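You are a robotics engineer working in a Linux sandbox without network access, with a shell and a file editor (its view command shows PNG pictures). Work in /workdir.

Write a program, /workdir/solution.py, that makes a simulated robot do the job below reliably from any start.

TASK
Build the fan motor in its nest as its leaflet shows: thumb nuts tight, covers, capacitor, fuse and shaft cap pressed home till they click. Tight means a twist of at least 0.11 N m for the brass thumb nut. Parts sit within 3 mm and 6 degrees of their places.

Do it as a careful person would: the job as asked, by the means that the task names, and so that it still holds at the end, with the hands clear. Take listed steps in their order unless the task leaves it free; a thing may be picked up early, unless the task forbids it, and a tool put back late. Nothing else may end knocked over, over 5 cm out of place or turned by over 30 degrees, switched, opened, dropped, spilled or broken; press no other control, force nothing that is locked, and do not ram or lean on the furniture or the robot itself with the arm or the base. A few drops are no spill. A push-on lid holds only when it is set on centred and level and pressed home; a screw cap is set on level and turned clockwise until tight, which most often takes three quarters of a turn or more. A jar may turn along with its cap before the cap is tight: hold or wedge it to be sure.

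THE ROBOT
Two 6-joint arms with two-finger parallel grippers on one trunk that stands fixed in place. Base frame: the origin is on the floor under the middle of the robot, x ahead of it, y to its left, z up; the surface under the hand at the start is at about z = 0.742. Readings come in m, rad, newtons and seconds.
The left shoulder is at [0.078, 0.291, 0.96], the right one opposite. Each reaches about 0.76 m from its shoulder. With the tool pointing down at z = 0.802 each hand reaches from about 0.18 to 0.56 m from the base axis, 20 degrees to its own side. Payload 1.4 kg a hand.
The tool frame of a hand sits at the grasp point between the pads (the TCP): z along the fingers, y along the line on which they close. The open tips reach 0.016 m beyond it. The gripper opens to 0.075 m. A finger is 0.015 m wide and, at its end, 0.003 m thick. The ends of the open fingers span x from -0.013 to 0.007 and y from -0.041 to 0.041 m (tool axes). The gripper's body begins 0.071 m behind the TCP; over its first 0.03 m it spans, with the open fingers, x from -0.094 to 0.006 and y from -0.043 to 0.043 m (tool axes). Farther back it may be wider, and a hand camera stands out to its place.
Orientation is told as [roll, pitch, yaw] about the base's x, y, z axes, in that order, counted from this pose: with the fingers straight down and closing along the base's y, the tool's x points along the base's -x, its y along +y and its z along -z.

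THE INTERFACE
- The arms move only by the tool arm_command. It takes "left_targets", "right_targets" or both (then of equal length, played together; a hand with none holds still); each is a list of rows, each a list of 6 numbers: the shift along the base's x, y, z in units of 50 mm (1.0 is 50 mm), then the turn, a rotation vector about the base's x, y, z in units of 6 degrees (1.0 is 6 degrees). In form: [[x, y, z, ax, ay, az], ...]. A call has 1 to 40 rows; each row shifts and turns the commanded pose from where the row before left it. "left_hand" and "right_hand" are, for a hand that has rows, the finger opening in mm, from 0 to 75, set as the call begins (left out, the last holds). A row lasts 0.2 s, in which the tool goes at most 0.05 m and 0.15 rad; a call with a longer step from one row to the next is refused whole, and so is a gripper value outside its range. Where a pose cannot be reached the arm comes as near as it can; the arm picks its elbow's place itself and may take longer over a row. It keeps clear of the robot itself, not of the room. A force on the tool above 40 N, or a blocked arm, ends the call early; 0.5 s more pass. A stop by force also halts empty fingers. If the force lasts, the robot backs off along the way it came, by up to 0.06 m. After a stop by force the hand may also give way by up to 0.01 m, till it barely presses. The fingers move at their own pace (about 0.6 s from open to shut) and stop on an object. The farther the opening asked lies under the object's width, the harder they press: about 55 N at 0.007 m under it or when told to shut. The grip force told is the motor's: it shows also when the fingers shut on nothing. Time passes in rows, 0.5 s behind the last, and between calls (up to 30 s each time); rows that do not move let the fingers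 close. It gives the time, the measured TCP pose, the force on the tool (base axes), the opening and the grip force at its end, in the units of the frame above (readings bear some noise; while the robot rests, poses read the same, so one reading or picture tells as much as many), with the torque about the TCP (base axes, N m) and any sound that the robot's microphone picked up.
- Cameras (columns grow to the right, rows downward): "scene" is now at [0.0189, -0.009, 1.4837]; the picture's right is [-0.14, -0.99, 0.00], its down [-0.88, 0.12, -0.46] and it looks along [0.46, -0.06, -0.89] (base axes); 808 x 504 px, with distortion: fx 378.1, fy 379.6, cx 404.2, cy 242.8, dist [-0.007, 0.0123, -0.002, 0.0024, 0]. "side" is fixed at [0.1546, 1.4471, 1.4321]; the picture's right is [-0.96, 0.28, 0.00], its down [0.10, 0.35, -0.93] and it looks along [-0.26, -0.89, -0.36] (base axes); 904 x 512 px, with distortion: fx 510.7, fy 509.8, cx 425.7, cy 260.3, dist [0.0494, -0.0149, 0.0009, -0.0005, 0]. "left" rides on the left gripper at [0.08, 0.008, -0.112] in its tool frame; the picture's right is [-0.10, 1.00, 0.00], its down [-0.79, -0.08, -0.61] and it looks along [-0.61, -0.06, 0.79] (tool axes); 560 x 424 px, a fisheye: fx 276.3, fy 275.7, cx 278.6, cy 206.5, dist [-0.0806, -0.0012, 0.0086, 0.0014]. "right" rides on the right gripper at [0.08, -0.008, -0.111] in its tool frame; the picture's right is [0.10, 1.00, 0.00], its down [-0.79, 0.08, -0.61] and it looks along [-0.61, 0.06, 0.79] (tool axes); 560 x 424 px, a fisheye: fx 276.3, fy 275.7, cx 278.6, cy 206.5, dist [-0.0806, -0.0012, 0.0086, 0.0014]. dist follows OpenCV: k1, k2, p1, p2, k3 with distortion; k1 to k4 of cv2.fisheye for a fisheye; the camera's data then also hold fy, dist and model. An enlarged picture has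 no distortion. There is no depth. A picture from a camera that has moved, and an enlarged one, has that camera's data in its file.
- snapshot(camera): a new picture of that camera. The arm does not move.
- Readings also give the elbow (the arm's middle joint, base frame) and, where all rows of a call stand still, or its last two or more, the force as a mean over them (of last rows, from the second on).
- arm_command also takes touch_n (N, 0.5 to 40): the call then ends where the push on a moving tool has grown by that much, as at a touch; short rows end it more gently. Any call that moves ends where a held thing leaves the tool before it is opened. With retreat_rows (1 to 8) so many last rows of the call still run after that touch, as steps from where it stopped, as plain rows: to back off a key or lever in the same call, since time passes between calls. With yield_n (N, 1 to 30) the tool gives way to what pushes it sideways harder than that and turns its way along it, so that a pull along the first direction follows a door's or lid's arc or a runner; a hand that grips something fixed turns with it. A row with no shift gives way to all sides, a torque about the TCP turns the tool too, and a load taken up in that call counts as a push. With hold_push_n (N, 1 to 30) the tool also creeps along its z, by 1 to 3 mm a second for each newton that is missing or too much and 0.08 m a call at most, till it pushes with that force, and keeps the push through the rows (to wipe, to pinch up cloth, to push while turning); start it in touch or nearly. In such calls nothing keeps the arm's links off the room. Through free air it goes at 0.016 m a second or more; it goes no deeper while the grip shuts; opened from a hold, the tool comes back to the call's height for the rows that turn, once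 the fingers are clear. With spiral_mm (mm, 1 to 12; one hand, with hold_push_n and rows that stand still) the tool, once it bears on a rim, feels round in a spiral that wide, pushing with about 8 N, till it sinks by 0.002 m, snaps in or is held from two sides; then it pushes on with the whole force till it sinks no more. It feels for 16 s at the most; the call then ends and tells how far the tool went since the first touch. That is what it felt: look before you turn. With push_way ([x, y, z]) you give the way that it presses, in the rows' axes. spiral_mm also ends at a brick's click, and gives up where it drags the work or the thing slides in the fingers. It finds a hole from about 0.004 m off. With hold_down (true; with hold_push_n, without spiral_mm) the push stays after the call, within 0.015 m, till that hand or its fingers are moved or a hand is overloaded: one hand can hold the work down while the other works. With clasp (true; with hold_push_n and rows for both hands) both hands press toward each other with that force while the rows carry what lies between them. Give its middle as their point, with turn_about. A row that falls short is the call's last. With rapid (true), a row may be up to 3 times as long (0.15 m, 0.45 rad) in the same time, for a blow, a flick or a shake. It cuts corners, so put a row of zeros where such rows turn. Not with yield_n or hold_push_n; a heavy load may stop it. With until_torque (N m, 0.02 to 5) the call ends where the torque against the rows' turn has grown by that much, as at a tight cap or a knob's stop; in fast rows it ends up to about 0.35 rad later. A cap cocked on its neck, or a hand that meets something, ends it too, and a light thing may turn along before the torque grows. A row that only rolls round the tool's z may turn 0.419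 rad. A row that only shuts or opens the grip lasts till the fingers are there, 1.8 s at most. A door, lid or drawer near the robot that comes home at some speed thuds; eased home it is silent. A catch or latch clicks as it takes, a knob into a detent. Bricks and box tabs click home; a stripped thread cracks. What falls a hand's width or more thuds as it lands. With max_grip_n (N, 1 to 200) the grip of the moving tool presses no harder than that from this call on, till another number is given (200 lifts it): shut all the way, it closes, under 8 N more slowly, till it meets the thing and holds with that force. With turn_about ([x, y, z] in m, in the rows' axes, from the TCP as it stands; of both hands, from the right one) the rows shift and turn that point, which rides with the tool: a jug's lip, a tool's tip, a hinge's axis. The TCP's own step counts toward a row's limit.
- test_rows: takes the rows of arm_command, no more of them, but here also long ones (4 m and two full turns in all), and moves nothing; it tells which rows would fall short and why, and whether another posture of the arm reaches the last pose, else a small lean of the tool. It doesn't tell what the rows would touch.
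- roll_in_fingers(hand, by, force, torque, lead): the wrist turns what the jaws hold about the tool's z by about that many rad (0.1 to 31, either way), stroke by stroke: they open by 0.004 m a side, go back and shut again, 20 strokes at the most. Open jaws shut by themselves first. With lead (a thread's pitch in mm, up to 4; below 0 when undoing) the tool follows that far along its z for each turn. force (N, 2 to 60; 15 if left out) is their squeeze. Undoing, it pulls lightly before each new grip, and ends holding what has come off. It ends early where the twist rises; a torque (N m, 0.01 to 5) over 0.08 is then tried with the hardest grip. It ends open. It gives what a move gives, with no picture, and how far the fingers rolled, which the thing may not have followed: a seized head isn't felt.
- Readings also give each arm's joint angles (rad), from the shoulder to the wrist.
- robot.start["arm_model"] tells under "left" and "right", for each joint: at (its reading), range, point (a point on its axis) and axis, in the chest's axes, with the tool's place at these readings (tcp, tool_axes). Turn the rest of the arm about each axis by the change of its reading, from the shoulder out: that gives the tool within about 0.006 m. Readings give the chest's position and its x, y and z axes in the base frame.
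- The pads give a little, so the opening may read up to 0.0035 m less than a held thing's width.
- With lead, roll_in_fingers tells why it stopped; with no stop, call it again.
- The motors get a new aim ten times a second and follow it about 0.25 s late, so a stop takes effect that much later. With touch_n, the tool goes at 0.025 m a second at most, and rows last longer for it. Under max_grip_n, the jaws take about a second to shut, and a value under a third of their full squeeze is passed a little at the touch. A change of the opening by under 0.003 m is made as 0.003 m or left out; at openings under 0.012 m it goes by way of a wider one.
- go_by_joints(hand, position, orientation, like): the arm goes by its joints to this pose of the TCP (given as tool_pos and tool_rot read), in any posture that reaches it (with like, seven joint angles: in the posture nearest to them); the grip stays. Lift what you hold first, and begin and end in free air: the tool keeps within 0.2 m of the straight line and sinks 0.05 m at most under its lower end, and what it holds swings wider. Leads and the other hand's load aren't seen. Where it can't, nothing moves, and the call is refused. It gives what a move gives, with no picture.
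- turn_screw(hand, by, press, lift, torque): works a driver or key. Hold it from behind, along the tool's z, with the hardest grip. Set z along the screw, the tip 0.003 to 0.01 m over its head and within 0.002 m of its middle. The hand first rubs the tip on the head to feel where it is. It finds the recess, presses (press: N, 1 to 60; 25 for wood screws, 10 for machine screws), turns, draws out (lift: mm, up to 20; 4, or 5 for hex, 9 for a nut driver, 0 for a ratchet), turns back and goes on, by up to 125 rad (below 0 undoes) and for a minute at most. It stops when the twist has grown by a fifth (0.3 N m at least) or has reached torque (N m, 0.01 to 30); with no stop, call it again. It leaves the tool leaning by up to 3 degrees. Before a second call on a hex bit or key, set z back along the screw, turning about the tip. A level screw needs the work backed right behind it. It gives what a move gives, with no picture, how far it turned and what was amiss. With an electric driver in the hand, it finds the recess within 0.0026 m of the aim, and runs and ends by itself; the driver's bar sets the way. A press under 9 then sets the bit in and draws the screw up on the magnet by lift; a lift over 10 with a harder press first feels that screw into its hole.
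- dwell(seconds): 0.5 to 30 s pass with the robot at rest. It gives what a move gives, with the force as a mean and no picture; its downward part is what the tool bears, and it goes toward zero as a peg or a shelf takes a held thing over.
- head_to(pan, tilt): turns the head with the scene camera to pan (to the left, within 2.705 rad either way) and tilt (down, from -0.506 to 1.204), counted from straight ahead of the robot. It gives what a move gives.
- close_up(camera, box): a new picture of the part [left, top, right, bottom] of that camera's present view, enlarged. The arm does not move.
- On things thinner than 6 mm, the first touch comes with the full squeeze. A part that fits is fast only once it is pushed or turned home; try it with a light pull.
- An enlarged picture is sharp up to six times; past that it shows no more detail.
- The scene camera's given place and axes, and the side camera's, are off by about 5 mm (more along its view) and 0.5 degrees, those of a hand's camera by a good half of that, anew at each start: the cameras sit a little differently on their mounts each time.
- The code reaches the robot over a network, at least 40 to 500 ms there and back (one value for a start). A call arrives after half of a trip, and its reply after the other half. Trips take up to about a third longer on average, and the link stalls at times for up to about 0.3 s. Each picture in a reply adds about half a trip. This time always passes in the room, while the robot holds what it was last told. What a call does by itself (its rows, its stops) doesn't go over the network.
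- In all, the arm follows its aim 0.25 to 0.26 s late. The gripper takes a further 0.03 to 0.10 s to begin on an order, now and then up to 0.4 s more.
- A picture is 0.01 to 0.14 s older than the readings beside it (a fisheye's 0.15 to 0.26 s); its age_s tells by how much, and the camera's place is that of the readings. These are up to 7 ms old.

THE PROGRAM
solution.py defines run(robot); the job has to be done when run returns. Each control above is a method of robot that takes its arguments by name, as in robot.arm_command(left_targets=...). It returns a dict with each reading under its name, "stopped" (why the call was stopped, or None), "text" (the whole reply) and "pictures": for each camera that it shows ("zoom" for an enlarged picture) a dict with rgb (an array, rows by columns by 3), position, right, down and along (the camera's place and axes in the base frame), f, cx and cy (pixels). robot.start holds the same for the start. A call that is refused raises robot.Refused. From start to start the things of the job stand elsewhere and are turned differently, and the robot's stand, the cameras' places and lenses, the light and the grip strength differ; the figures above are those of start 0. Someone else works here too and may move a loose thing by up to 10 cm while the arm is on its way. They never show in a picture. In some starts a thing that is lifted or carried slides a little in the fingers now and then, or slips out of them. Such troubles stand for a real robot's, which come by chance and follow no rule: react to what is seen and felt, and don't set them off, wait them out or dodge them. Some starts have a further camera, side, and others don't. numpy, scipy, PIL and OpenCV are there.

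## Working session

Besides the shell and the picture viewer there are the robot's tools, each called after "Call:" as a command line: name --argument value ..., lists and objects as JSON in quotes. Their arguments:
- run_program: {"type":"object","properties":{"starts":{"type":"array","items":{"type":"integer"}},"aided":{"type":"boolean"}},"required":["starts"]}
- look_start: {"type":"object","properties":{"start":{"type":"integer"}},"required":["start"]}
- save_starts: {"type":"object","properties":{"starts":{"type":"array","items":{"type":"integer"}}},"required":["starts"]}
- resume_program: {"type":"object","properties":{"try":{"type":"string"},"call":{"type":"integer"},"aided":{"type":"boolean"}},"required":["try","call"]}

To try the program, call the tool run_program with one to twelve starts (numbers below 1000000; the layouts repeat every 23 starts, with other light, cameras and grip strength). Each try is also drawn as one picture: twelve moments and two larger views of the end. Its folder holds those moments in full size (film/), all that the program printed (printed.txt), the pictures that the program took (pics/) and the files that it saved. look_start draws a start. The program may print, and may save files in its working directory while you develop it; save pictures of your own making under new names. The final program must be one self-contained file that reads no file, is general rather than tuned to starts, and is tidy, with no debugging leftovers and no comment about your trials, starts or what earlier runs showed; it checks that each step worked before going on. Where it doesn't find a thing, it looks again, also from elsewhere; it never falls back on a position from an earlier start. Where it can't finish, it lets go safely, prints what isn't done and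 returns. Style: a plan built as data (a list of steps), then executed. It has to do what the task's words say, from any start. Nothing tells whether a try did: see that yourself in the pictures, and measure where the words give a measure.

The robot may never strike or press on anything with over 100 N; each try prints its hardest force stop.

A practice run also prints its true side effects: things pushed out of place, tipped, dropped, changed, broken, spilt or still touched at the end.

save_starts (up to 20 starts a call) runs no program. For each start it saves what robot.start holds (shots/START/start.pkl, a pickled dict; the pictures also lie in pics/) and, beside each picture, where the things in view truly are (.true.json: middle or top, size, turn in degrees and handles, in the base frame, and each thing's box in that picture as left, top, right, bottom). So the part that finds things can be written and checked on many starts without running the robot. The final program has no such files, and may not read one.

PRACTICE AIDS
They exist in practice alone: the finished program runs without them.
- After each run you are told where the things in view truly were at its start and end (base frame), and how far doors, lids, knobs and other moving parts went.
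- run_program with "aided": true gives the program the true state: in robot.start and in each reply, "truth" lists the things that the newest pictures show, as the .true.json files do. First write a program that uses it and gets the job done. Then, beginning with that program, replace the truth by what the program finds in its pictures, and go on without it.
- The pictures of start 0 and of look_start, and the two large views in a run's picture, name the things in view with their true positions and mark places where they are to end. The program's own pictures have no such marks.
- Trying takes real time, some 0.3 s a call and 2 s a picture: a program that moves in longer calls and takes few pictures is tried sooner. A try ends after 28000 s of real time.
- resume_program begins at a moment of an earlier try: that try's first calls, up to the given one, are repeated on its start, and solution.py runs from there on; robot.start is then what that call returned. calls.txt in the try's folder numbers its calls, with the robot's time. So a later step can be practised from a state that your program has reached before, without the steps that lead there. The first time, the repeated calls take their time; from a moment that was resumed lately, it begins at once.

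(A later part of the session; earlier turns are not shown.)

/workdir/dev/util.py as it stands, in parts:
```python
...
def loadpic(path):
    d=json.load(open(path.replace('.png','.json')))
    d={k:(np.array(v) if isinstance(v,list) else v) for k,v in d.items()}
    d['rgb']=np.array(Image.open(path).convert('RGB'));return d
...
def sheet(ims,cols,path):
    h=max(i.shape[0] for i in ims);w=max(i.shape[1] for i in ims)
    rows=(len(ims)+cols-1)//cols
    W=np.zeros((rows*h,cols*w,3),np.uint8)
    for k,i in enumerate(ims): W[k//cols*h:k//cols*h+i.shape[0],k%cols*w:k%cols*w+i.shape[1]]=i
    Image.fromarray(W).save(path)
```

```bash
cd /workdir && cat src/00_head.py src/10_solids.py src/30_vision.py
```

```text
"""Builds the fan motor in its nest, step by step as the leaflet shows.

Every thing is a small set of solids whose edges are fitted to enlarged pictures. The head camera
maps the table, the hand cameras guide each grasp and each fit, and every fit also corrects a model
of the arm's own errors. Parts are set by position, pressed by force, and checked by eye.
"""
import itertools
from dataclasses import dataclass

import cv2
import numpy as np
from scipy.spatial import ConvexHull
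from scipy.spatial.transform import Rotation

MM = 1e-3
DEG = np.pi / 180
UP = np.array([0.0, 0.0, 1.0])
TABLE_Z = 0.742


class Trouble(Exception):
    """A step did not work out."""


# ---------------------------------------------------------------- poses

def unit(v):
    return v / np.maximum(np.linalg.norm(v, axis=-1, keepdims=True), 1e-12)


def pose(place=(0, 0, 0), turn=None):
    out = np.eye(4)
    out[:3, 3] = place
    if turn is not None:
        out[:3, :3] = turn
    return out


def spin(axis, angle):
    """Rotation matrices about a coordinate axis; the angle may be an array."""
    c, s = np.cos(angle), np.sin(angle)
    i, j = (axis + 1) % 3, (axis + 2) % 3
    out = np.zeros(np.shape(angle) + (3, 3))
    out[..., axis, axis] = 1
    out[..., i, i], out[..., i, j], out[..., j, i], out[..., j, j] = c, -s, s, c
    return out


def turn_of(vector):
    return cv2.Rodrigues(np.asarray(vector, float))[0]


def vector_of(turn):
    return Rotation.from_matrix(turn[..., :3, :3]).as_rotvec()


def inverse(T):
    return np.linalg.inv(T)


def carry(T, points):
    return points @ T[:3, :3].T + T[:3, 3]


def motion(twist, about):
    """The rigid motion that turns by twist[3:] about a point and shifts it by twist[:3]."""
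    turn = turn_of(twist[3:])
    return pose(about - turn @ about + twist[:3], turn)


def twist_of(T, about):
    return np.r_[carry(T, about) - about, vector_of(T)]


def moved(T, shift):
    return pose(shift) @ T


def angle_between(a, b):
    return np.arccos(np.clip(unit(a) @ unit(b), -1, 1))


def turn_onto(a, b):
    """The least rotation that takes direction a to direction b."""
    return turn_of(unit(np.cross(a, b)) * angle_between(a, b))


def heading(direction):
    return np.arctan2(direction[1], direction[0])


def wrap(angle, period=2 * np.pi):
    return (angle + period / 2) % period - period / 2


def spread(shift, turn):
    """A diagonal covariance of a twist from its deviations in mm and degrees."""
    return np.diag(np.r_[np.broadcast_to(shift, 3) * MM, np.broadcast_to(turn, 3) * DEG] ** 2)


# ---------------------------------------------------------------- solids

class Hull:
    """A convex solid round some points (mm). It hides edges and takes up room."""

    def __init__(self, points):
        self.corners = np.asarray(points, float) * MM
        self.planes = np.unique(ConvexHull(self.corners).equations.round(7), axis=0)
        self.bore = None
        self.bound()

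    def bound(self):
        self.middle = (self.corners.min(0) + self.corners.max(0)) / 2
        self.radius = np.linalg.norm(self.corners - self.middle, axis=1).max()

    @staticmethod
    def span(planes, eye, rays):
        """Where each ray from the eye enters and leaves the planes, as fractions of the ray."""
        rate = rays @ planes[:, :3].T
        rate[np.abs(rate) < 1e-12] = 1e-12
        cut = -(planes[:, :3] @ eye + planes[:, 3]) / rate
        return np.where(rate < 0, cut, -9).max(1), np.where(rate > 0, cut, 9).min(1)

    def hides(self, eye, points, slack):
        rays = points - eye
        length = np.linalg.norm(rays, axis=1)
        hidden = np.zeros(len(points), bool)
        near = np.linalg.norm(np.cross(rays, self.middle - eye), axis=1) < self.radius * length
        if near.any():
            enter, leave = self.span(self.planes, eye, rays[near])
            enter, leave = np.maximum(enter, 0), np.minimum(leave, 1)
            inside = np.maximum(leave - enter, 0)
            if self.bore is not None:
                a, b = self.span(self.bore, eye, rays[near])
                inside -= np.maximum(np.minimum(b, leave) - np.maximum(a, enter), 0)
            hidden[near] = inside * length[near] > slack
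        return hidden

    def distance(self, points):
        """A lower bound of the signed distance of points from the solid."""
        out = (points @ self.planes[:, :3].T + self.planes[:, 3]).max(-1)
        if self.bore is not None:
            out = np.maximum(out, -(points @ self.bore[:, :3].T + self.bore[:, 3]).max(-1))
        return out

    def edges(self, eye, step):
        return np.zeros((0, 3)), np.zeros((0, 3))


class Prism(Hull):
    """An upright prism (mm) on a rounded rectangle, or on a circle, with an optional bore.

    `shows` names its usable edges: t(op), b(ottom), s(ides), and T, B for the bore's rims.
    `fillet` rounds the outer rims and `mouth` widens the bore's rims.
    """

    def __init__(self, half, z, corner=None, bore=0.0, at=(0, 0), fillet=0.0, mouth=0.0, shows="tbsTB"):
        self.half = np.broadcast_to(half, 2) * MM
        self.corner = self.half[0] if corner is None else corner * MM
        self.z, self.at = np.array(z) * MM, np.array(at) * MM
        self.hole, self.fillet, self.mouth, self.shows = bore * MM, fillet * MM, mouth * MM, shows
        count = 24 if self.corner > 2 * MM else 8
        normal = spin(2, np.arange(count) * 2 * np.pi / count)[:, :, 0]
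        offset = normal[:, :2] @ self.at
        reach = np.abs(normal[:, :2]) @ (self.half - self.corner) + self.corner
        self.planes = np.r_[np.c_[normal, -offset - reach], [[0, 0, 1, -self.z[1]], [0, 0, -1, self.z[0]]]]
        self.bore = np.c_[normal, -offset - self.hole] if bore else None
        ring = self.outline(self.half, self.corner, 4 * MM)[0]
        self.corners = np.r_[ring + UP * self.z[0], ring + UP * self.z[1]]
        self.bound()

    def outline(self, half, corner, step):
        """Points round the outline, about `step` apart, and their outward normals."""
        points, normals = [], []
        centres = (half - corner) * np.array([[1, 1], [-1, 1], [-1, -1], [1, -1]])
        arcs = max(1, round(corner * np.pi / 2 / step))
        for k in range(4):
            normal = spin(2, (k + (np.arange(arcs) + 0.5) / arcs) * np.pi / 2)[:, :2, 0]
            points.append(centres[k] + corner * normal)
            normals.append(normal)
            side = centres[(k + 1) % 4] - centres[k]
            count = round(np.linalg.norm(side) / step)
            normal = np.tile(spin(2, (k + 1) * np.pi / 2)[:2, 0], (count, 1))
            points.append(centres[k] + corner * normal + np.outer(np.arange(count) + 0.5, side) / max(count, 1))
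            normals.append(normal)
        points, normals = np.vstack(points) + self.at, np.vstack(normals)
        return np.c_[points, np.zeros(len(points))], np.c_[normals, np.zeros(len(points))]

    def edges(self, eye, step):
        """Points and tangents of the edges that face the eye."""
        points, tangents = [np.zeros((0, 3))], [np.zeros((0, 3))]
        for letter, z, cap in (("t", self.z[1], 1), ("b", self.z[0], -1)):
            for name, half, corner, side, fillet in (
                    (letter, self.half, self.corner, 1, self.fillet),
                    (letter.upper(), np.full(2, self.hole), self.hole, -1, -self.mouth)):
                if name not in self.shows or corner <= 0:
                    continue
                ring, normal = self.outline(half - fillet, max(corner - fillet, 0), step)
                ring = ring + UP * (z - cap * max(fillet, 0))
                tangent, sight = np.cross(UP, normal), unit(eye - ring)
                cap_seen, side_seen = cap * sight[:, 2] > 0, side * (sight * normal).sum(1) > 0
                if fillet > 0:
                    slope = unit(normal + cap * UP)
                    across = unit(np.cross(tangent, sight))
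                    across *= np.sign((across * slope).sum(1))[:, None]
                    ring = ring + fillet * np.where((cap_seen & side_seen)[:, None], slope, across)
                keep = cap_seen | side_seen if side > 0 else cap_seen
                points.append(ring[keep])
                tangents.append(tangent[keep])
        if "s" in self.shows:
            low, high = self.z + [self.fillet, -self.fillet]
            count = max(1, int((high - low) / step))
            heights = low + (np.arange(count) + 0.5) / count * (high - low)
            for signs in itertools.product((1, -1), repeat=2):
                centre = self.at + (self.half - self.corner) * signs
                away = eye[:2] - centre
                opening = np.arccos(min(1, self.corner / np.linalg.norm(away)))
                for angle in heading(away) + np.array([opening, -opening]):
                    normal = np.array([np.cos(angle), np.sin(angle)])
                    if (normal * signs >= 0).all():
                        points.append(np.c_[np.tile(centre + self.corner * normal, (count, 1)), heights])
                        tangents.append(np.tile(UP, (count, 1)))
        return np.vstack(points), np.vstack(tangents)


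class Wire(Hull):
    """A line of edge (mm) with no body."""

    def __init__(self, points):
        self.corners = np.asarray(points, float) * MM
        self.bound()

    def hides(self, eye, points, slack):
        return np.zeros(len(points), bool)

    def distance(self, points):
        return np.ones(points.shape[:-1])

    def edges(self, eye, step):
        points, tangents = [], []
        for a, b in zip(self.corners, self.corners[1:]):
            count = max(1, round(np.linalg.norm(b - a) / step))
            points.append(a + np.outer(np.arange(count) + 0.5, b - a) / count)
            tangents.append(np.tile(unit(b - a), (count, 1)))
        return np.vstack(points), np.vstack(tangents)


# ---------------------------------------------------------------- fitting solids to a picture

class View:
    """An enlarged picture and the pose of its camera. Bodies are pairs of solids and a pose."""

    TONES = np.array([[0.33, 0.34, 0.33], [0.9, -0.9, 0.0], [0.35, 0.35, -0.7]], np.float32)

    def __init__(self, picture, camera):
        self.rgb, self.f = picture["rgb"], picture["f"]
        self.centre = np.array([picture["cx"], picture["cy"]])
        self.size = np.array(self.rgb.shape[1::-1])
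        self.camera = camera
        self.tones = cv2.GaussianBlur(self.rgb.astype(np.float32), (0, 0), 1.0) @ self.TONES.T
        self.responses = {}

    @property
    def eye(self):
        return self.camera[:3, 3]

    def depth(self, points):
        return (points - self.eye) @ self.camera[:3, 2]

    def project(self, points):
        local = (points - self.eye) @ self.camera[:3, :3]
        return self.centre + self.f * local[..., :2] / np.maximum(local[..., 2:], 1e-3)

    def holds(self, pixels, margin=0):
        return ((pixels > margin) & (pixels < self.size - 1 - margin)).all(-1)

    def onto_level(self, pixels, z):
        rays = np.concatenate([(pixels - self.centre) / self.f, np.ones_like(pixels[..., :1])], -1)
        rays = rays @ self.camera[:3, :3].T
        return self.eye + rays * (z - self.eye[2]) / rays[..., 2:]

    @staticmethod
    def sample(image, pixels):
        grid = pixels.astype(np.float32).reshape(len(pixels), -1, 2)
        out = cv2.remap(image, grid, None, cv2.INTER_LINEAR, borderMode=cv2.BORDER_REPLICATE)
        return out.reshape(pixels.shape[:-1] + image.shape[2:])

    def visible(self, points, bodies, slack=0.9 * MM):
        seen = self.holds(self.project(points), 4)
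        for solids, T in bodies:
            back = inverse(T)
            eye, local = carry(back, self.eye), carry(back, points)
            for solid in solids:
                seen[seen] = ~solid.hides(eye, local[seen], slack)
        return seen

    def edges(self, bodies, others=(), gap=7):
        """Points and tangents of the visible edges of the bodies, some `gap` pixels apart."""
        points, tangents = [np.zeros((0, 3))], [np.zeros((0, 3))]
        for solids, T in bodies:
            eye = carry(inverse(T), self.eye)
            for solid in solids:
                step = gap * max(np.linalg.norm(solid.middle - eye), 0.05) / self.f
                p, t = solid.edges(eye, step)
                points.append(carry(T, p))
                tangents.append(t @ T[:3, :3].T)
        points, tangents = np.vstack(points), np.vstack(tangents)
        seen = self.visible(points, [*bodies, *others])
        return points[seen], tangents[seen]

    def normals(self, points, tangents):
        pixels = self.project(points)
        along = unit(self.project(points + 1e-4 * tangents) - pixels)
        return pixels, along @ np.array([[0, 1], [-1, 0]])

    def crossings(self, pixels, normals, reach):
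        """Offsets and weights of the picture's edges along each normal."""
        steps = np.arange(-reach - 2, reach + 3)
        along = normals @ np.array([[0, -1], [1, 0]])
        grid = (pixels[:, None, None] + steps[None, :, None, None] * normals[:, None, None]
                + np.array([-2.5, 0, 2.5])[None, None, :, None] * along[:, None, None])
        strip = self.sample(self.tones, grid)
        profile = strip.mean(2)
        slope = np.linalg.norm(profile[:, 2:] - profile[:, :-2], axis=-1) / 2
        sideways = np.linalg.norm(strip[:, 2:-2, 2] - strip[:, 2:-2, 0], axis=-1) / 5
        left, mid, right = slope[:, :-2], slope[:, 1:-1], slope[:, 2:]
        peak = (mid > left) & (mid >= right)
        offsets = steps[2:-2] + np.where(peak, (right - left) / np.maximum(2 * (2 * mid - left - right), 1e-6), 0)
        weights = peak * mid ** 2 / (mid ** 2 + 3.0 ** 2 + (3 * sideways) ** 2) * (mid / (mid + 6)) ** 0.5
        return offsets, weights

    def response(self, shrink):
        """Edge strength in eight directions on a picture shrunk by a whole factor."""
        if shrink not in self.responses:
            w, h = self.size // shrink
            small = cv2.resize(self.tones[:h * shrink, :w * shrink], (w, h), interpolation=cv2.INTER_AREA)
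            dx, dy = (cv2.Sobel(small, cv2.CV_32F, k, 1 - k) / 8 for k in (1, 0))
            xx, xy, yy = (dx * dx).sum(-1), (dx * dy).sum(-1), (dy * dy).sum(-1)
            c, s = np.cos(np.arange(8) * np.pi / 8), np.sin(np.arange(8) * np.pi / 8)
            maps = [(a * a * xx + 2 * a * b * xy + b * b * yy) / (xx + yy + 16) for a, b in zip(c, s)]
            maps = [(m ** 3).astype(np.float32) for m in maps]
            self.responses[shrink] = [m - 0.7 * cv2.blur(m, (9, 9)) for m in maps]
        return self.responses[shrink]

    def shifts(self, points, tangents, reach, count):
        """The best few shifts, in pixels, that lay the edges on the picture's."""
        shrink = int(np.clip(round(reach / 14), 2, 5))
        r = int(reach / shrink) + 1
        pixels, normals = self.normals(points, tangents)
        maps = [np.pad(m, r + 1) for m in self.response(shrink)]
        bins = np.round(heading(normals.T) / (np.pi / 8)).astype(int) % 8
        score = np.zeros((2 * r + 1, 2 * r + 1), np.float32)
        for (u, v), b in zip(((pixels + 0.5) / shrink).astype(int) + 1, bins):
            score += maps[b][v:v + 2 * r + 1, u:u + 2 * r + 1]
        rows, cols = np.nonzero(score == cv2.dilate(score, np.ones((5, 5))))
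        order = np.argsort(-score[rows, cols])[:count]
        order = order[score[rows, cols][order] >= min(0.6 * score.max(), score.max())]
        return (np.c_[cols[order], rows[order]] - r) * shrink

    def settle(self, bodies, others, about, prior, twist, widths):
        """Draws the bodies' edges onto the picture's, from a twist, with ever narrower windows."""
        information = np.linalg.inv(prior)
        for width in widths:
            start = motion(twist, about)
            points, tangents = self.edges([(s, start @ T) for s, T in bodies], others)
            if len(points) < 8:
                return Fit(np.eye(4), about, np.zeros((6, 6)), 0.0, 0)
            pixels, normals = self.normals(points, tangents)
            offsets, weights = self.crossings(pixels, normals, int(3 * width) + 2)
            local = (points - self.eye) @ self.camera[:3, :3]
            pull = np.c_[normals, -(normals * local[:, :2]).sum(1) / local[:, 2]] * self.f / local[:, 2:]
            pull = pull @ self.camera[:3, :3].T
            rates = np.c_[pull, np.cross(points - about - twist[:3], pull)]
            step = np.zeros(6)
            for _ in range(5):
                match = weights * np.exp(-0.5 * ((offsets - (rates @ step)[:, None]) / width) ** 2)
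                total = match.sum(1)
                trust = total / (total + 0.15) * min(1, 60 / len(points)) ** 0.5 / max(width, 1) ** 2
                aim = (match * offsets).sum(1) / np.maximum(total, 1e-9)
                gain = rates.T @ (rates * trust[:, None])
                step = np.linalg.solve(gain + information, rates.T @ (trust * aim) - information @ twist)
            twist = twist_of(motion(step, about + twist[:3]) @ start, about)
        return Fit(motion(twist, about), about, gain, float(np.minimum(total / 0.5, 1).mean()), len(points))

    def fit(self, bodies, others, about, prior, search=0.0):
        """The rigid motion, with covariance `prior` about a point, that fits the bodies to the picture."""
        starts = [np.zeros(6)]
        if search:
            points, tangents = self.edges(bodies, others, 9)
            if len(points) >= 8:
                scale = np.median(self.depth(points)) / self.f
                across = self.camera[:3, :2] - np.outer(self.camera[:3, 2], unit(about - self.eye) @ self.camera[:3, :2]) * 0
                blend = prior[:3, :3] @ across @ np.linalg.inv(across.T @ prior[:3, :3] @ across)
                starts = [np.r_[blend @ shift * scale, 0, 0, 0]
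                          for shift in self.shifts(points, tangents, search / scale, 3)]
        fits = [self.settle(bodies, others, about, prior, start, (5, 3, 1.8, 1.1)) for start in starts]
        return max(fits, key=lambda fit: fit.support * fit.count ** 0.3)


@dataclass
class Fit:
    motion: np.ndarray
    about: np.ndarray
    gain: np.ndarray
    support: float
    count: int
```

```bash
cd /workdir && cat dev/x0.py dev/util.py dev/calib.py dev/build.py
```

```text
"""throw-away experiment helpers"""
import numpy as np, pickle, time
from scipy.spatial.transform import Rotation as Rot
np.set_printoptions(precision=4,suppress=True,linewidth=170)
SG={'left':1,'right':-1}
T0=np.array([[0,0,1.],[0,1,0],[-1,0,0]]);DOWN=np.diag([-1.,1,-1])
def Rx(a):c,s=np.cos(a),np.sin(a);return np.array([[1,0,0],[0,c,-s],[0,s,c]])
def Ry(a):c,s=np.cos(a),np.sin(a);return np.array([[c,0,s],[0,1,0],[-s,0,c]])
def Rz(a):c,s=np.cos(a),np.sin(a);return np.array([[c,-s,0],[s,c,0],[0,0,1]])
OFF=np.array([0.1662,0,-0.044])
def fk(h,q):
    R=Rz(q[0]);p=np.array([.06,.3*SG[h],.96])+R@[.02,0,0]
    R=R@Ry(q[1]);p=p+R@[0,0,.264]
    R=R@Ry(q[2]);p=p+R@[.245,0,.06]
    R=R@Ry(q[3]);p=p+R@[.074,0,0]
    R=R@Rz(q[4])@Rx(q[5])
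    return p+R@OFF,R@T0
def ik(h,p,R):
    R6=R@T0.T;j=p-R6@OFF-[.06,.3*SG[h],.96]
    f=np.arctan2(j[1],j[0]);M=Rz(-f)@R6
    w=np.arcsin(np.clip(M[1,0],-1,1));pt=np.arctan2(-M[2,0],M[0,0]);r=np.arctan2(-M[1,2],M[1,1])
    x=np.hypot(j[0],j[1])-.02-.074*np.cos(pt);z=j[2]+.074*np.sin(pt)
    L2=np.hypot(.245,.06);c=(x*x+z*z-.264**2-L2**2)/(2*.264*L2)
    if abs(c)>1:return None
    b=np.arccos(c);q2=np.arctan2(x,z)-np.arctan2(L2*np.sin(b),.264+L2*np.cos(b))
    e=b-np.arctan2(.245,.06)
    return np.array([f,q2,e,pt-q2-e,w,r])
def qread(r,h):
    a=r[h+'_joint angles'];s=SG[h]
    return np.array([-s*a[0],a[1],a[3]-np.pi/2,a[4],s*(a[5]-np.pi/2),-s*a[6]])
def pread(r,h):
    return np.array(r[h+'_tool_pos']),Rot.from_euler('xyz',r[h+'_tool_rot']).as_matrix()@DOWN
def ori(yaw,pitch): return Rz(yaw)@Ry(-pitch)@DOWN
class Rig:
    def __init__(s,robot):
        s.robot=robot;s.r=robot.start;s.cmd={h:pread(s.r,h) for h in SG};s.log=[];s.pics=[]
    def rows(s,h,poses):
        p,R=s.cmd[h];out=[]
        for p2,R2 in poses:
            out.append([float(v) for v in np.r_[(p2-p)/.05,Rot.from_matrix(R2@R.T).as_rotvec()/np.radians(6)]]);p,R=p2,R2
        s.cmd[h]=(p,R);return out
    def send(s,h,poses,grip=None,tag=None,**kw):
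        for k in range(0,len(poses),40):
            a={h+'_targets':s.rows(h,poses[k:k+40])}
            if grip is not None:a[h+'_hand']=grip
            s.r=s.robot.arm_command(**a,**kw)
            s.log.append(dict(h=h,cmd=s.cmd[h],tag=tag,r={k:v for k,v in s.r.items() if k!='pictures'}))
            if s.r['stopped']:break
        return s.r
    def line(s,h,p,R=None,step=.025,hold=0,**kw):
        p0,R0=s.cmd[h];p=np.array(p,float);R=R0 if R is None else R
        w=Rot.from_matrix(R@R0.T).as_rotvec()
        n=max(1,int(np.ceil(max(np.linalg.norm(p-p0)/step,np.linalg.norm(w)/.12))))
        ps=[(p0+(p-p0)*i/n,Rot.from_rotvec(w*i/n).as_matrix()@R0) for i in range(1,n+1)]
        return s.send(h,ps+ps[-1:]*hold,**kw)
    def joint(s,h,q,hold=0,**kw):
        q0=ik(h,*s.cmd[h]);n=max(1,int(np.ceil(np.abs(q-q0).max()/.07)))
        while True:
            ps=[fk(h,q0+(q-q0)*i/n) for i in range(n+1)]
            if all(np.linalg.norm(a[0]-b[0])<.04 and Rot.from_matrix(a[1]@b[1].T).magnitude()<.14 for a,b in zip(ps,ps[1:])):break
            n+=1
        return s.send(h,ps[1:]+ps[-1:]*hold,**kw)
    def park(s,h): return s.joint(h,np.array([1.35*SG[h],-0.03,0.21,1.39,0,0]))
    def keep(s,r,name,tag):
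        p=dict(r['pictures'][name]);p['tag']=tag;p['r']={k:v for k,v in s.r.items() if k!='pictures'};p['truth']=r.get('truth');s.pics.append(p);return p
    def snap(s,c,tag=None): return s.keep(s.robot.snapshot(camera=c),c,tag)
    def zoom(s,c,u,v,z,tag=None):
        W,H=(808,504) if c=='scene' else (560,424)
        w,hh=W/z/2,H/z/2;u=np.clip(u,w,W-w);v=np.clip(v,hh,H-hh)
        return s.keep(s.robot.close_up(camera=c,box=[float(x) for x in(u-w,v-hh,u+w,v+hh)]),'zoom',tag)
    def save(s): pickle.dump(dict(log=s.log,pics=s.pics),open('data.pkl','wb'))
def things(r):
    t=r['truth'];return t['things'] if isinstance(t,dict) else t
def jac(h,q):
    p,R=fk(h,q);J=np.zeros((6,6))
    for j in range(6):
        q2=q.copy();q2[j]+=1e-6;p2,R2=fk(h,q2);J[:3,j]=(p2-p)/1e-6;J[3:,j]=Rot.from_matrix(R2@R.T).as_rotvec()/1e-6
    return J
import json,glob,numpy as np,cv2
from PIL import Image
def loadpic(path):
    d=json.load(open(path.replace('.png','.json')))
    d={k:(np.array(v) if isinstance(v,list) else v) for k,v in d.items()}
    d['rgb']=np.array(Image.open(path).convert('RGB'));return d
def proj(p,X):
    Y=(X-p['position'])@np.array([p['right'],p['down'],p['along']]).T
    return np.stack([p['cx']+p['f']*Y[...,0]/Y[...,2],p['cy']+p.get('fy',p['f'])*Y[...,1]/Y[...,2]],-1)
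def sheet(ims,cols,path):
    h=max(i.shape[0] for i in ims);w=max(i.shape[1] for i in ims)
    rows=(len(ims)+cols-1)//cols
    W=np.zeros((rows*h,cols*w,3),np.uint8)
    for k,i in enumerate(ims): W[k//cols*h:k//cols*h+i.shape[0],k%cols*w:k%cols*w+i.shape[1]]=i
    Image.fromarray(W).save(path)
import sys;sys.path.insert(0,'/workdir/dev')
from util import *
from core import *
import pickle
from scipy.spatial import cKDTree
np.set_printoptions(precision=4,suppress=True,linewidth=170)
def cam(p): 
    R=np.array([p['right'],p['down'],p['along']]).T;u,s,v=np.linalg.svd(R);return pose(p['position'],u@v)
def draw(V,bodies,others=(),k=1,gap=7,col=(255,0,255),im=None):
    if im is None: im=cv2.resize((255*(V.rgb/255.)**.7).astype(np.uint8),None,fx=k,fy=k,interpolation=cv2.INTER_CUBIC)
    P,T=V.edges(bodies,others,gap)
    for u in (V.project(P)+.5)*k-.5: cv2.circle(im,tuple(int(round(x*16)) for x in u),16 if k>1 else 10,col,-1,cv2.LINE_AA,4)
    return im
def crop(V,im,bodies,k,pad=12,size=None):
    P,_=V.edges(bodies);u=V.project(P);a=np.maximum(u.min(0)-pad,0)*k;b=(u.max(0)+pad)*k
    c=im[int(a[1]):int(b[1]),int(a[0]):int(b[0])]
    if size: s=size/max(c.shape[:2]);c=cv2.resize(c,None,fx=s,fy=s,interpolation=cv2.INTER_AREA if s<1 else cv2.INTER_CUBIC)
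    return c
def calibrate(model,par,free,items,iters=(2.5,1.8,1.3,1,1,1),sig=1.0):
    """items: [View,T,others,prior]"""
    par=dict(par);par0=dict(par)
    for width in iters:
        n=len(free);H=np.eye(n)/sig**2;g=np.array([(par0[k]-par[k]) for k in free])/sig**2;sup=[]
        S=model(par);SP=[model({**par,k:par[k]+.01}) for k in free]
        for it in items:
            V,T,oth,prior=it;ab=T[:3,3]
            f=V.settle([(S,T)],oth,ab,prior,np.zeros(6),(width,width));T=it[1]=f.motion@T;sup.append(f.support)
            P,Tn=V.edges([(S,T)],oth,5)
            if len(P)<10:continue
            u,nr=V.normals(P,Tn);off,w=V.crossings(u,nr,int(3*width)+2)
            m=w*np.exp(-.5*(off/width)**2);tot=m.sum(1);tr=tot/(tot+.15);aim=(m*off).sum(1)/np.maximum(tot,1e-9)
            J=[]
            for S2 in SP:
                eye=carry(inverse(T),V.eye)
                Q=np.vstack([carry(T,s2.edges(eye,5*max(np.linalg.norm(s.middle-eye),.05)/V.f)[0]) for s,s2 in zip(S,S2)])
                d,i=cKDTree(Q).query(P);J.append(np.where(d<5e-5,((V.project(Q[i])-u)*nr).sum(1)/.01,0))
            for j in range(6):
                e=np.zeros(6);e[j]=1e-6;J.append(((V.project(carry(motion(e,ab),P))-u)*nr).sum(1)/1e-6)
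            J=np.array(J).T;A=J.T@(J*tr[:,None]);b=J.T@(tr*aim);A[n:,n:]+=np.linalg.inv(prior)*10
            X=np.linalg.solve(A[n:,n:],np.c_[A[n:,:n],b[n:]])
            H+=A[:n,:n]-A[:n,n:]@X[:,:n];g+=b[:n]-A[:n,n:]@X[:,n]
        d=np.linalg.solve(H,g)
        for k,x in zip(free,d):par[k]+=x*1.2
    sd=np.sqrt(np.diag(np.linalg.inv(H)))
    print(' '.join(f'{k}={par[k]:.2f}({s:.2f})' for k,s in zip(free,sd)));print('support',np.round(sup,2))
    return par
FING=[(4.5,0,16),(-5,0,16),(4.5,2,16),(-5,2,16),(-19,0,0),(-19,7,0),(4.5,7,0),(4.5,0,-65),(4.5,29,-65),(4.5,27,-48),(-66,0,-42),(-66,26,-42),(-90,0,-65),(-90,29,-65)]
def gripper(op,fat=0):
    return [Hull([(x+np.sign(x)*fat,s*(y+op/2+(fat if y else -fat)),z+(fat if z>0 else 0)) for x,y,z in FING]) for s in(1,-1)]+[Hull([(x,y,z) for x in(-94,8) for y in(-50,50) for z in(-64,-90)])]
def tool(p,h):
    r=p['r'];return pose(r[h+'_tool_pos'],Rotation.from_euler('xyz',r[h+'_tool_rot']).as_matrix()@np.diag([-1.,1,-1]))
import glob,sys
src=''.join(open(f).read() for f in sorted(glob.glob('/workdir/src/*.py')))
open('/workdir/dev/core.py','w').write(src.rstrip()+'\n')
```

```bash
cd /workdir && cat dev/m2.py dev/m3.py dev/mock0.py; ls runs/003_start1/pics runs/004_start0/pics shots/0 shots/0/pics; cat shots/0/pics/000_scene.true.json | head -c 2500
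```

```text
from calib import *
def nest(p):
    g=type('o',(),p);S=[Prism((g.bx,g.by),(0,g.bz),.3,shows='tbs'),Prism((g.px,g.py),(g.bz,g.pz),g.pr,shows='t'),
       Prism(g.br,(g.pz,g.boz),bore=g.bi,shows='tbsT',mouth=g.bm)]
    for sx in(1,-1):
        for sy in(1,-1):
            at=(sx*g.s,sy*g.s)
            S+=[Prism(g.r1,(g.pz,g.z1),at=at,shows='tbs'),Prism(g.r2,(g.z1,g.z2),at=at,shows='ts',fillet=g.f2)]
            S+=[Prism(((g.bx-g.k1)/2,(g.by-g.ky)/2),(g.bz,g.kz),.3,at=(sx*(g.bx+g.k1)/2,sy*(g.by+g.ky)/2),shows='t'),Prism(((g.bx-g.kx)/2,(g.by-g.k2)/2),(g.bz,g.kz),.3,at=(sx*(g.bx+g.kx)/2,sy*(g.by+g.k2)/2),shows='t')]
            S+=[Prism(g.sr,(g.kz,g.sz),at=(sx*g.sx,sy*g.sy),shows='t')]
    for x,hx,hy in((g.cx,g.chx,g.chy),(-g.fx,g.fhx,g.fhy)):
        for s in(1,-1):
            S+=[Prism((g.w/2,hy+g.w),(g.pz,g.wz),.1,at=(x+s*(hx+g.w/2),0),shows='tb'),Prism((hx+g.w,g.w/2),(g.pz,g.wz),.1,at=(x,s*(hy+g.w/2)),shows='tb')]
    return S
par=dict(bx=93,by=53,bz=9,px=81,py=41,pz=12,pr=8,br=10.3,boz=20,bi=8.7,bm=.01,s=32,r1=6,z1=51,r2=3,z2=101,f2=2,k1=58,ky=43,kz=12.5,kx=83,k2=21,sr=3,sz=13.5,sx=87,sy=47,cx=67,chx=9.6,chy=19.6,fx=66,fhx=7.6,fhy=11.6,w=3,wz=18)
if __name__=='__main__':
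  S=nest(par);items=[]
  p=loadpic('runs/003_start1/pics/008_zoom.png');V=View(p,cam(p));T=pose((.490,-.290,.742),spin(2,-np.pi/2))
  f=V.fit([(S,T)],[],T[:3,3],spread(5,1),.01);items.append([V,f.motion@T,[],spread(5,1)])
  for run in('007','005'):
    for p in pickle.load(open(f'runs/{run}_start0/data.pkl','rb'))['pics']:
        if p['tag']=='nest' and 'dist' not in p:
            V=View(p,cam(p));T=pose((.44,.017,.742),spin(2,-np.pi/2));oth=[(gripper(75,3),tool(p,'right'))]
            best=None
            for rx in(-.05,0,.05):
              for ry in(-.05,0,.05):
                for rz in(-.05,0,.05):
                  T1=motion(np.array([0,0,0,rx,ry,rz]),tool(p,'right')[:3,3])@T
                  f=V.fit([(S,T1)],oth,T[:3,3],spread(10,3),.025)
                  if best is None or f.support>best[0]:best=(f.support,f.motion@T1)
            print(best[0],twist_of(best[1]@inverse(T),tool(p,'right')[:3,3]));items.append([V,best[1],oth,spread(10,3)])
  par=calibrate(nest,par,[k for k in par if k not in('s','bm')],items,iters=(4,3,2.5,2,1.5,1.2,1,1),sig=2)
  pickle.dump((par,[i[1] for i in items]),open('dev/nest.pkl','wb'));S=nest(par)
  sheet([crop(V,draw(V,[(S,T)],o,2),[(S,T)],2,size=800) for V,T,o,_ in [items[i] for i in(0,1,2,4)]],2,'pics/a.png')
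from calib import *
O=lambda p:type('o',(),p)
def ring(p):
    g=O(p);return [Prism(g.r,(0,g.h),bore=g.i,fillet=g.f,mouth=g.m)]
def cover(p):
    g=O(p);return [Prism(g.r,(0,g.h),bore=g.i,fillet=g.f,shows='tbsT'),Prism(g.r2,(g.h,25),bore=g.i2,shows='tT')]
def stator(p):
    g=O(p);return [Prism(40,(g.z0,g.z1),g.c,bore=g.i,shows='tbsT'),Prism(g.co,(g.z1,42),bore=g.ci,fillet=g.f,shows='t'),Prism(g.co,(0,g.z0),bore=g.ci,shows='')]+[Prism(g.hr,(g.z1-.1,g.z1),at=(a*g.s,b*g.s),shows='t') for a in(1,-1) for b in(1,-1)]
def shield(p):
    g=O(p);S=[Prism(40,(g.z0,g.z1),g.c,shows='tb'),Prism(g.bo,(g.z1,29),bore=g.bi,shows='tbsT')]
    for a,b in((1,1),(1,-1),(-1,1),(-1,-1)):S+=[Prism(g.hr,(g.z1-.1,g.z1),at=(a*g.s,b*g.s),shows='t'),Prism(g.lr,(0,g.z0),at=(a*g.s,b*g.s),shows='bs'),Prism(g.vr,(g.z1-.1,g.z1),at=((a+b)*g.v/2,(a-b)*g.v/2),shows='t')]
    return S
def rotor(p):
    g=O(p);return [Prism(g.sr,(0,g.z0),shows='s'),Prism(22.5,(g.z0,g.z1),fillet=g.f),Prism(g.sr,(g.z1,135),fillet=.5,shows='ts')]
def box(p):
    g=O(p);return [Prism((g.x,g.y),(0,g.z),g.f,fillet=g.f)]
def cap(p):
    g=O(p);return [Prism(g.r,(-g.l,g.l),fillet=g.f)]
def stand(p):
    g=O(p);return [Prism(g.r,(0,g.z0),fillet=.5),Prism(g.r2,(g.z0,g.z1),bore=g.i,fillet=.5)]
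Z=lambda x,y,a=0:pose((x,y,.742),spin(2,np.radians(a)))
M=dict(spacer=(ring,dict(r=8,h=12,i=4.7,f=.01,m=0),'h i',[Z(.456,-.113)]),
 bush=(ring,dict(r=8,h=20,i=4.5,f=.3,m=0),'h i f',[Z(.33,.227),Z(.535,.214)]),
 felt=(ring,dict(r=18,h=16,i=11,f=.3,m=0),'h i f',[Z(.327,.165),Z(.258,.174)]),
 nut=(ring,dict(r=9,h=14,i=3.5,f=.01,m=0),'h i',[Z(.5,-.114),Z(.524,.01),Z(.311,-.07),Z(.532,-.271)]),
 cover=(cover,dict(r=21,h=23,i=4.7,f=.5,r2=10.3,i2=8.8),'h i f r2 i2',[Z(.31,.086),Z(.259,-.18)]),
 stator=(stator,dict(z0=9,z1=33,c=8,i=24,co=34,ci=25,f=4,hr=3,s=31.5),'z0 z1 c i co hr s',[Z(.415,.197,93)]),
 shield=(shield,dict(z0=18,z1=21,c=8,bo=10.3,bi=8.7,hr=3,s=31.5,lr=6,vr=5,v=28),'z0 z1 c bo bi hr s lr vr v',[Z(.378,-.149,-91)]),
 rotor=(rotor,dict(sr=4,z0=40,z1=62,f=.5),'sr z0 z1',[Z(.228,-.089)]),
 capacitor=(box,dict(x=19,y=15,z=18,f=.8),'y z f',[Z(.289,.002,65-90+90)]),
 fuse=(box,dict(x=11,y=12,z=14,f=.8),'x y z',[Z(.417,-.262,0)]),
 cap=(cap,dict(r=7,l=11,f=.8),'r l',[Z(.542,-.077,15)@pose((0,0,.007),spin(1,np.pi/2))]),
 stand=(stand,dict(r=32,z0=8,r2=25,z1=50,i=4.5),'r z0 r2 z1 i',[Z(.51,-.177)]))
PICS=[p for run in('007','005') for p in pickle.load(open(f'runs/{run}_start0/data.pkl','rb'))['pics'] if 'dist' not in p and not p['tag'].startswith('grip')]
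NEST=[Prism((92,52),(0,12),1,shows='')]+[Prism(5,(12,100),at=(a*31.5,b*31.5),shows='') for a in(1,-1) for b in(1,-1)]
ims=[]
for name in sys.argv[1:]:
    fn,par,free,Ts=M[name];S=fn(par);items=[]
    for p in PICS+[loadpic(f) for f in sorted(glob.glob('runs/004_start0/pics/*zoom.png'))]:
        V=View(p,cam(p));oth=[(NEST,Z(.44,.017,90))];hand='r' in p
        if hand:
            h='left' if np.linalg.norm(p['position']-p['r']['left_tool_pos'])<.15 else 'right';oth+=[(gripper(75,3),tool(p,h))]
        for T in Ts:
            c=carry(T,S[0].middle);size=V.f*S[0].radius/max(V.depth(c),.01)
            if not V.holds(V.project(c),size*.8) or size<(28 if hand else 14) or V.depth(c)<.03:continue
            if len(V.edges([(S,T)],oth)[0])<.8*len(V.edges([(S,T)])[0]):continue
            pr=spread(5,1.5) if hand else spread(4,.7)
            if name in('fuse','cap'):pr=spread(4,(1.5,1.5,8))
            f=V.fit([(S,T)],oth,c,pr,.014)
            if f.support>.45:items.append([V,f.motion@T,oth,pr,size])
    items.sort(key=lambda i:-i[4]);items=[i[:4] for i in items[:10]]
    print(name,len(items),end=' ');par=calibrate(fn,par,free.split(),items,iters=(3,2,1.5,1.2,1,1),sig=2);S=fn(par)
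    for V,T,o,_ in items[:2]:ims.append(crop(V,draw(V,[(S,T)],o,3),[(S,T)],3,size=330))
sheet(ims,6,'pics/a.png')
import sys,os;sys.path.insert(0,'/workdir/dev')
from x0 import *
import runpy
class Mock:
    class Refused(Exception):pass
    def __init__(s,n):
        s.start=pickle.load(open(f'/workdir/shots/{n}/start.pkl','rb'));s.cmd={h:pread(s.start,h) for h in SG};s.n=0;s.rows=0
        s.start['truth']=[]
    def rep(s):
        r=dict(s.start);r['pictures']=dict(r['pictures'],zoom=r['pictures']['scene']);s.n+=1
        for h in SG:
            r[h+'_tool_pos']=list(s.cmd[h][0]);r[h+'_tool_rot']=list(Rot.from_matrix(s.cmd[h][1]@DOWN).as_euler('xyz'))
        return r
    def arm_command(s,**k):
        for h in SG:
            for row in k.get(h+'_targets',[]):
                row=np.array(row);s.rows+=1
                m=3 if k.get('rapid') else 1
                assert np.linalg.norm(row[:3])<=m and np.linalg.norm(row[3:])*np.radians(6)<=.15*m,('long',row)
                p,R=s.cmd[h];s.cmd[h]=(p+row[:3]*.05,Rot.from_rotvec(row[3:]*np.radians(6)).as_matrix()@R)
                q=ik(h,*s.cmd[h]);assert q is not None,('reach',s.cmd[h])
                if abs(q[3])>1.536 or abs(q[5])>2.06 or q[2]>1.48:print('limit',h,q,s.cmd[h][0])
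        return s.rep()
    def __getattr__(s,n): return lambda **k:s.rep()
os.makedirs('/tmp/mock',exist_ok=True);os.chdir('/tmp/mock')
for n in sys.argv[1:]:
    m=Mock(int(n));runpy.run_path('/workdir/solution.py')['run'](m);print('ok',n,m.n,'calls',m.rows,'rows')
runs/003_start1/pics:
000_left.json
000_left.png
000_right.json
000_right.png
000_scene.json
000_scene.png
000_side.json
000_side.png
002_scene.json
002_scene.png
003_zoom.json
003_zoom.png
004_zoom.json
004_zoom.png
005_zoom.json
005_zoom.png
006_zoom.json
006_zoom.png
007_zoom.json
007_zoom.png
008_zoom.json
008_zoom.png
009_zoom.json
009_zoom.png
011_zoom.json
011_zoom.png

runs/004_start0/pics:
000_left.json
000_left.png
000_right.json
000_right.png
000_scene.json
000_scene.png
000_side.json
000_side.png
003_scene.json
003_scene.png
004_zoom.json
004_zoom.png
005_zoom.json
005_zoom.png
006_zoom.json
006_zoom.png
007_zoom.json
007_zoom.png

shots/0:
pics
start.pkl

shots/0/pics:
000_left.json
000_left.png
000_left.true.json
000_right.json
000_right.png
000_right.true.json
000_scene.json
000_scene.png
000_scene.true.json
000_side.json
000_side.png
000_side.true.json
{"time_s": 0.0, "things": [{"name": "stator", "centre": [0.415, 0.197, 0.763], "size": [0.08, 0.08, 0.042], "yaw": 93.0, "tilt": 0, "foot_top_z": [0.742, 0.784], "box": [262, 226, 303, 267]}, {"name": "rotor", "centre": [0.228, -0.089, 0.809], "size": [0.045, 0.045, 0.135], "yaw": 179.0, "tilt": 0, "foot_top_z": [0.742, 0.877], "box": [419, 291, 443, 322]}, {"name": "front motor shield", "centre": [0.378, -0.149, 0.756], "size": [0.08, 0.08, 0.029], "yaw": -91.0, "tilt": 0, "foot_top_z": [0.742, 0.771], "box": [425, 224, 468, 263]}, {"name": "bronze bush", "centre": [0.33, 0.227, 0.752], "size": [0.016, 0.016, 0.02], "yaw": -24.0, "tilt": 0, "foot_top_z":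 [0.742, 0.762], "box": [263, 281, 274, 292]}, {"name": "felt ring", "centre": [0.327, 0.165, 0.75], "size": [0.036, 0.036, 0.016], "yaw": 34.0, "tilt": 0, "foot_top_z": [0.742, 0.758], "box": [289, 275, 309, 295]}, {"name": "red spacer", "centre": [0.456, -0.113, 0.748], "size": [0.016, 0.016, 0.012], "yaw": -16.0, "tilt": 0, "foot_top_z": [0.742, 0.754], "box": [419, 211, 427, 220]}, {"name": "bronze bush", "centre": [0.535, 0.214, 0.752], "size": [0.016, 0.016, 0.02], "yaw": -158.0, "tilt": 0, "foot_top_z": [0.742, 0.762]}, {"name": "felt ring", "centre": [0.258, 0.174, 0.75], "size": [0.036, 0.036, 0.016], "yaw": -10.0, "tilt": 0, "foot_top_z": [0.742, 0.758], "box": [285, 308, 306, 328]}, {"name": "red spacer", "centre": [0.49, 0.253, 0.748], "size": [0.016, 0.016, 0.012], "yaw": -175.0, "tilt": 0, "foot_top_z": [0.742, 0.754]}, {"name": "brass thumb nut", "centre": [0.524, 0.01, 0.749], "size": [0.018, 0.018, 0.014], "yaw": 156.0, "tilt": 0, "foot_top_z": [0.742, 0.756], "box": [362, 192, 370, 201]}, {"name": "brass thumb nut", "centre": [0.532, -0.271, 0.749], "size": [0.018, 0.018, 0.014], "yaw": -44.0, "tilt": 0, "foot_top_z": [0.742, 0.756], "box": [480, 175, 489, 184]}, {"name": "brass thumb nut", "centre": [0.5, -0.114, 0.749], "size": [0.018, 0.018, 0.014], "yaw": 82.0, "tilt": 0, "foot_top_z": [0.742, 0.756], "box": [417, 194, 425, 203]}, {"name": "brass thumb nut", "centre": [0.311, -0.07, 0.749], "size": [0.018, 0.018, 0.014], "yaw": 128.0, "tilt": 0, "foot_top_z": [0.742, 0.756], "box": [410, 272, 418, 282]}, {"name": "black bearing cover", "centre": [0.31, 0.086, 0.754], "size": [0.042, 0.042, 0.025], "yaw": -167.0, "tilt": 0, "foot_top_z": [0.742, 0.767], "box": [327, 275, 349, 299]}, {"name": "blue bearing cover", "centre": [0.259, -0.18, 0.754], "size":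 [0.042, 0.042, 0.025], "yaw": 12
```

View /workdir/start0/pics/000_scene.png

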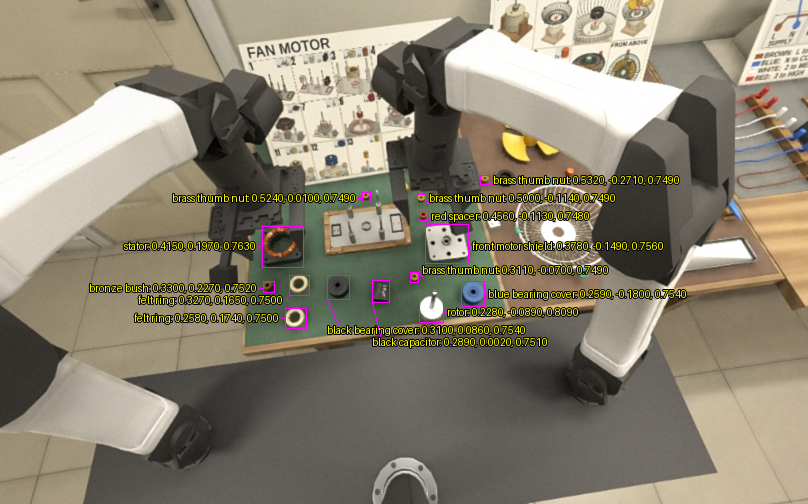

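```bash
cd /workdir && python -c "
import sys;sys.path.insert(0,'dev')
from util import *
ims=[loadpic(f'runs/003_start1/pics/{n:03d}_zoom.png')['rgb'] for n in (4,5,6,7)]
sheet(ims,2,'pics/a.png')
ims=[loadpic(f'runs/004_start0/pics/{n:03d}_zoom.png')['rgb'] for n in (4,5,6,7)]
sheet(ims,2,'pics/b.png')
"
```

```text
(no output)
```

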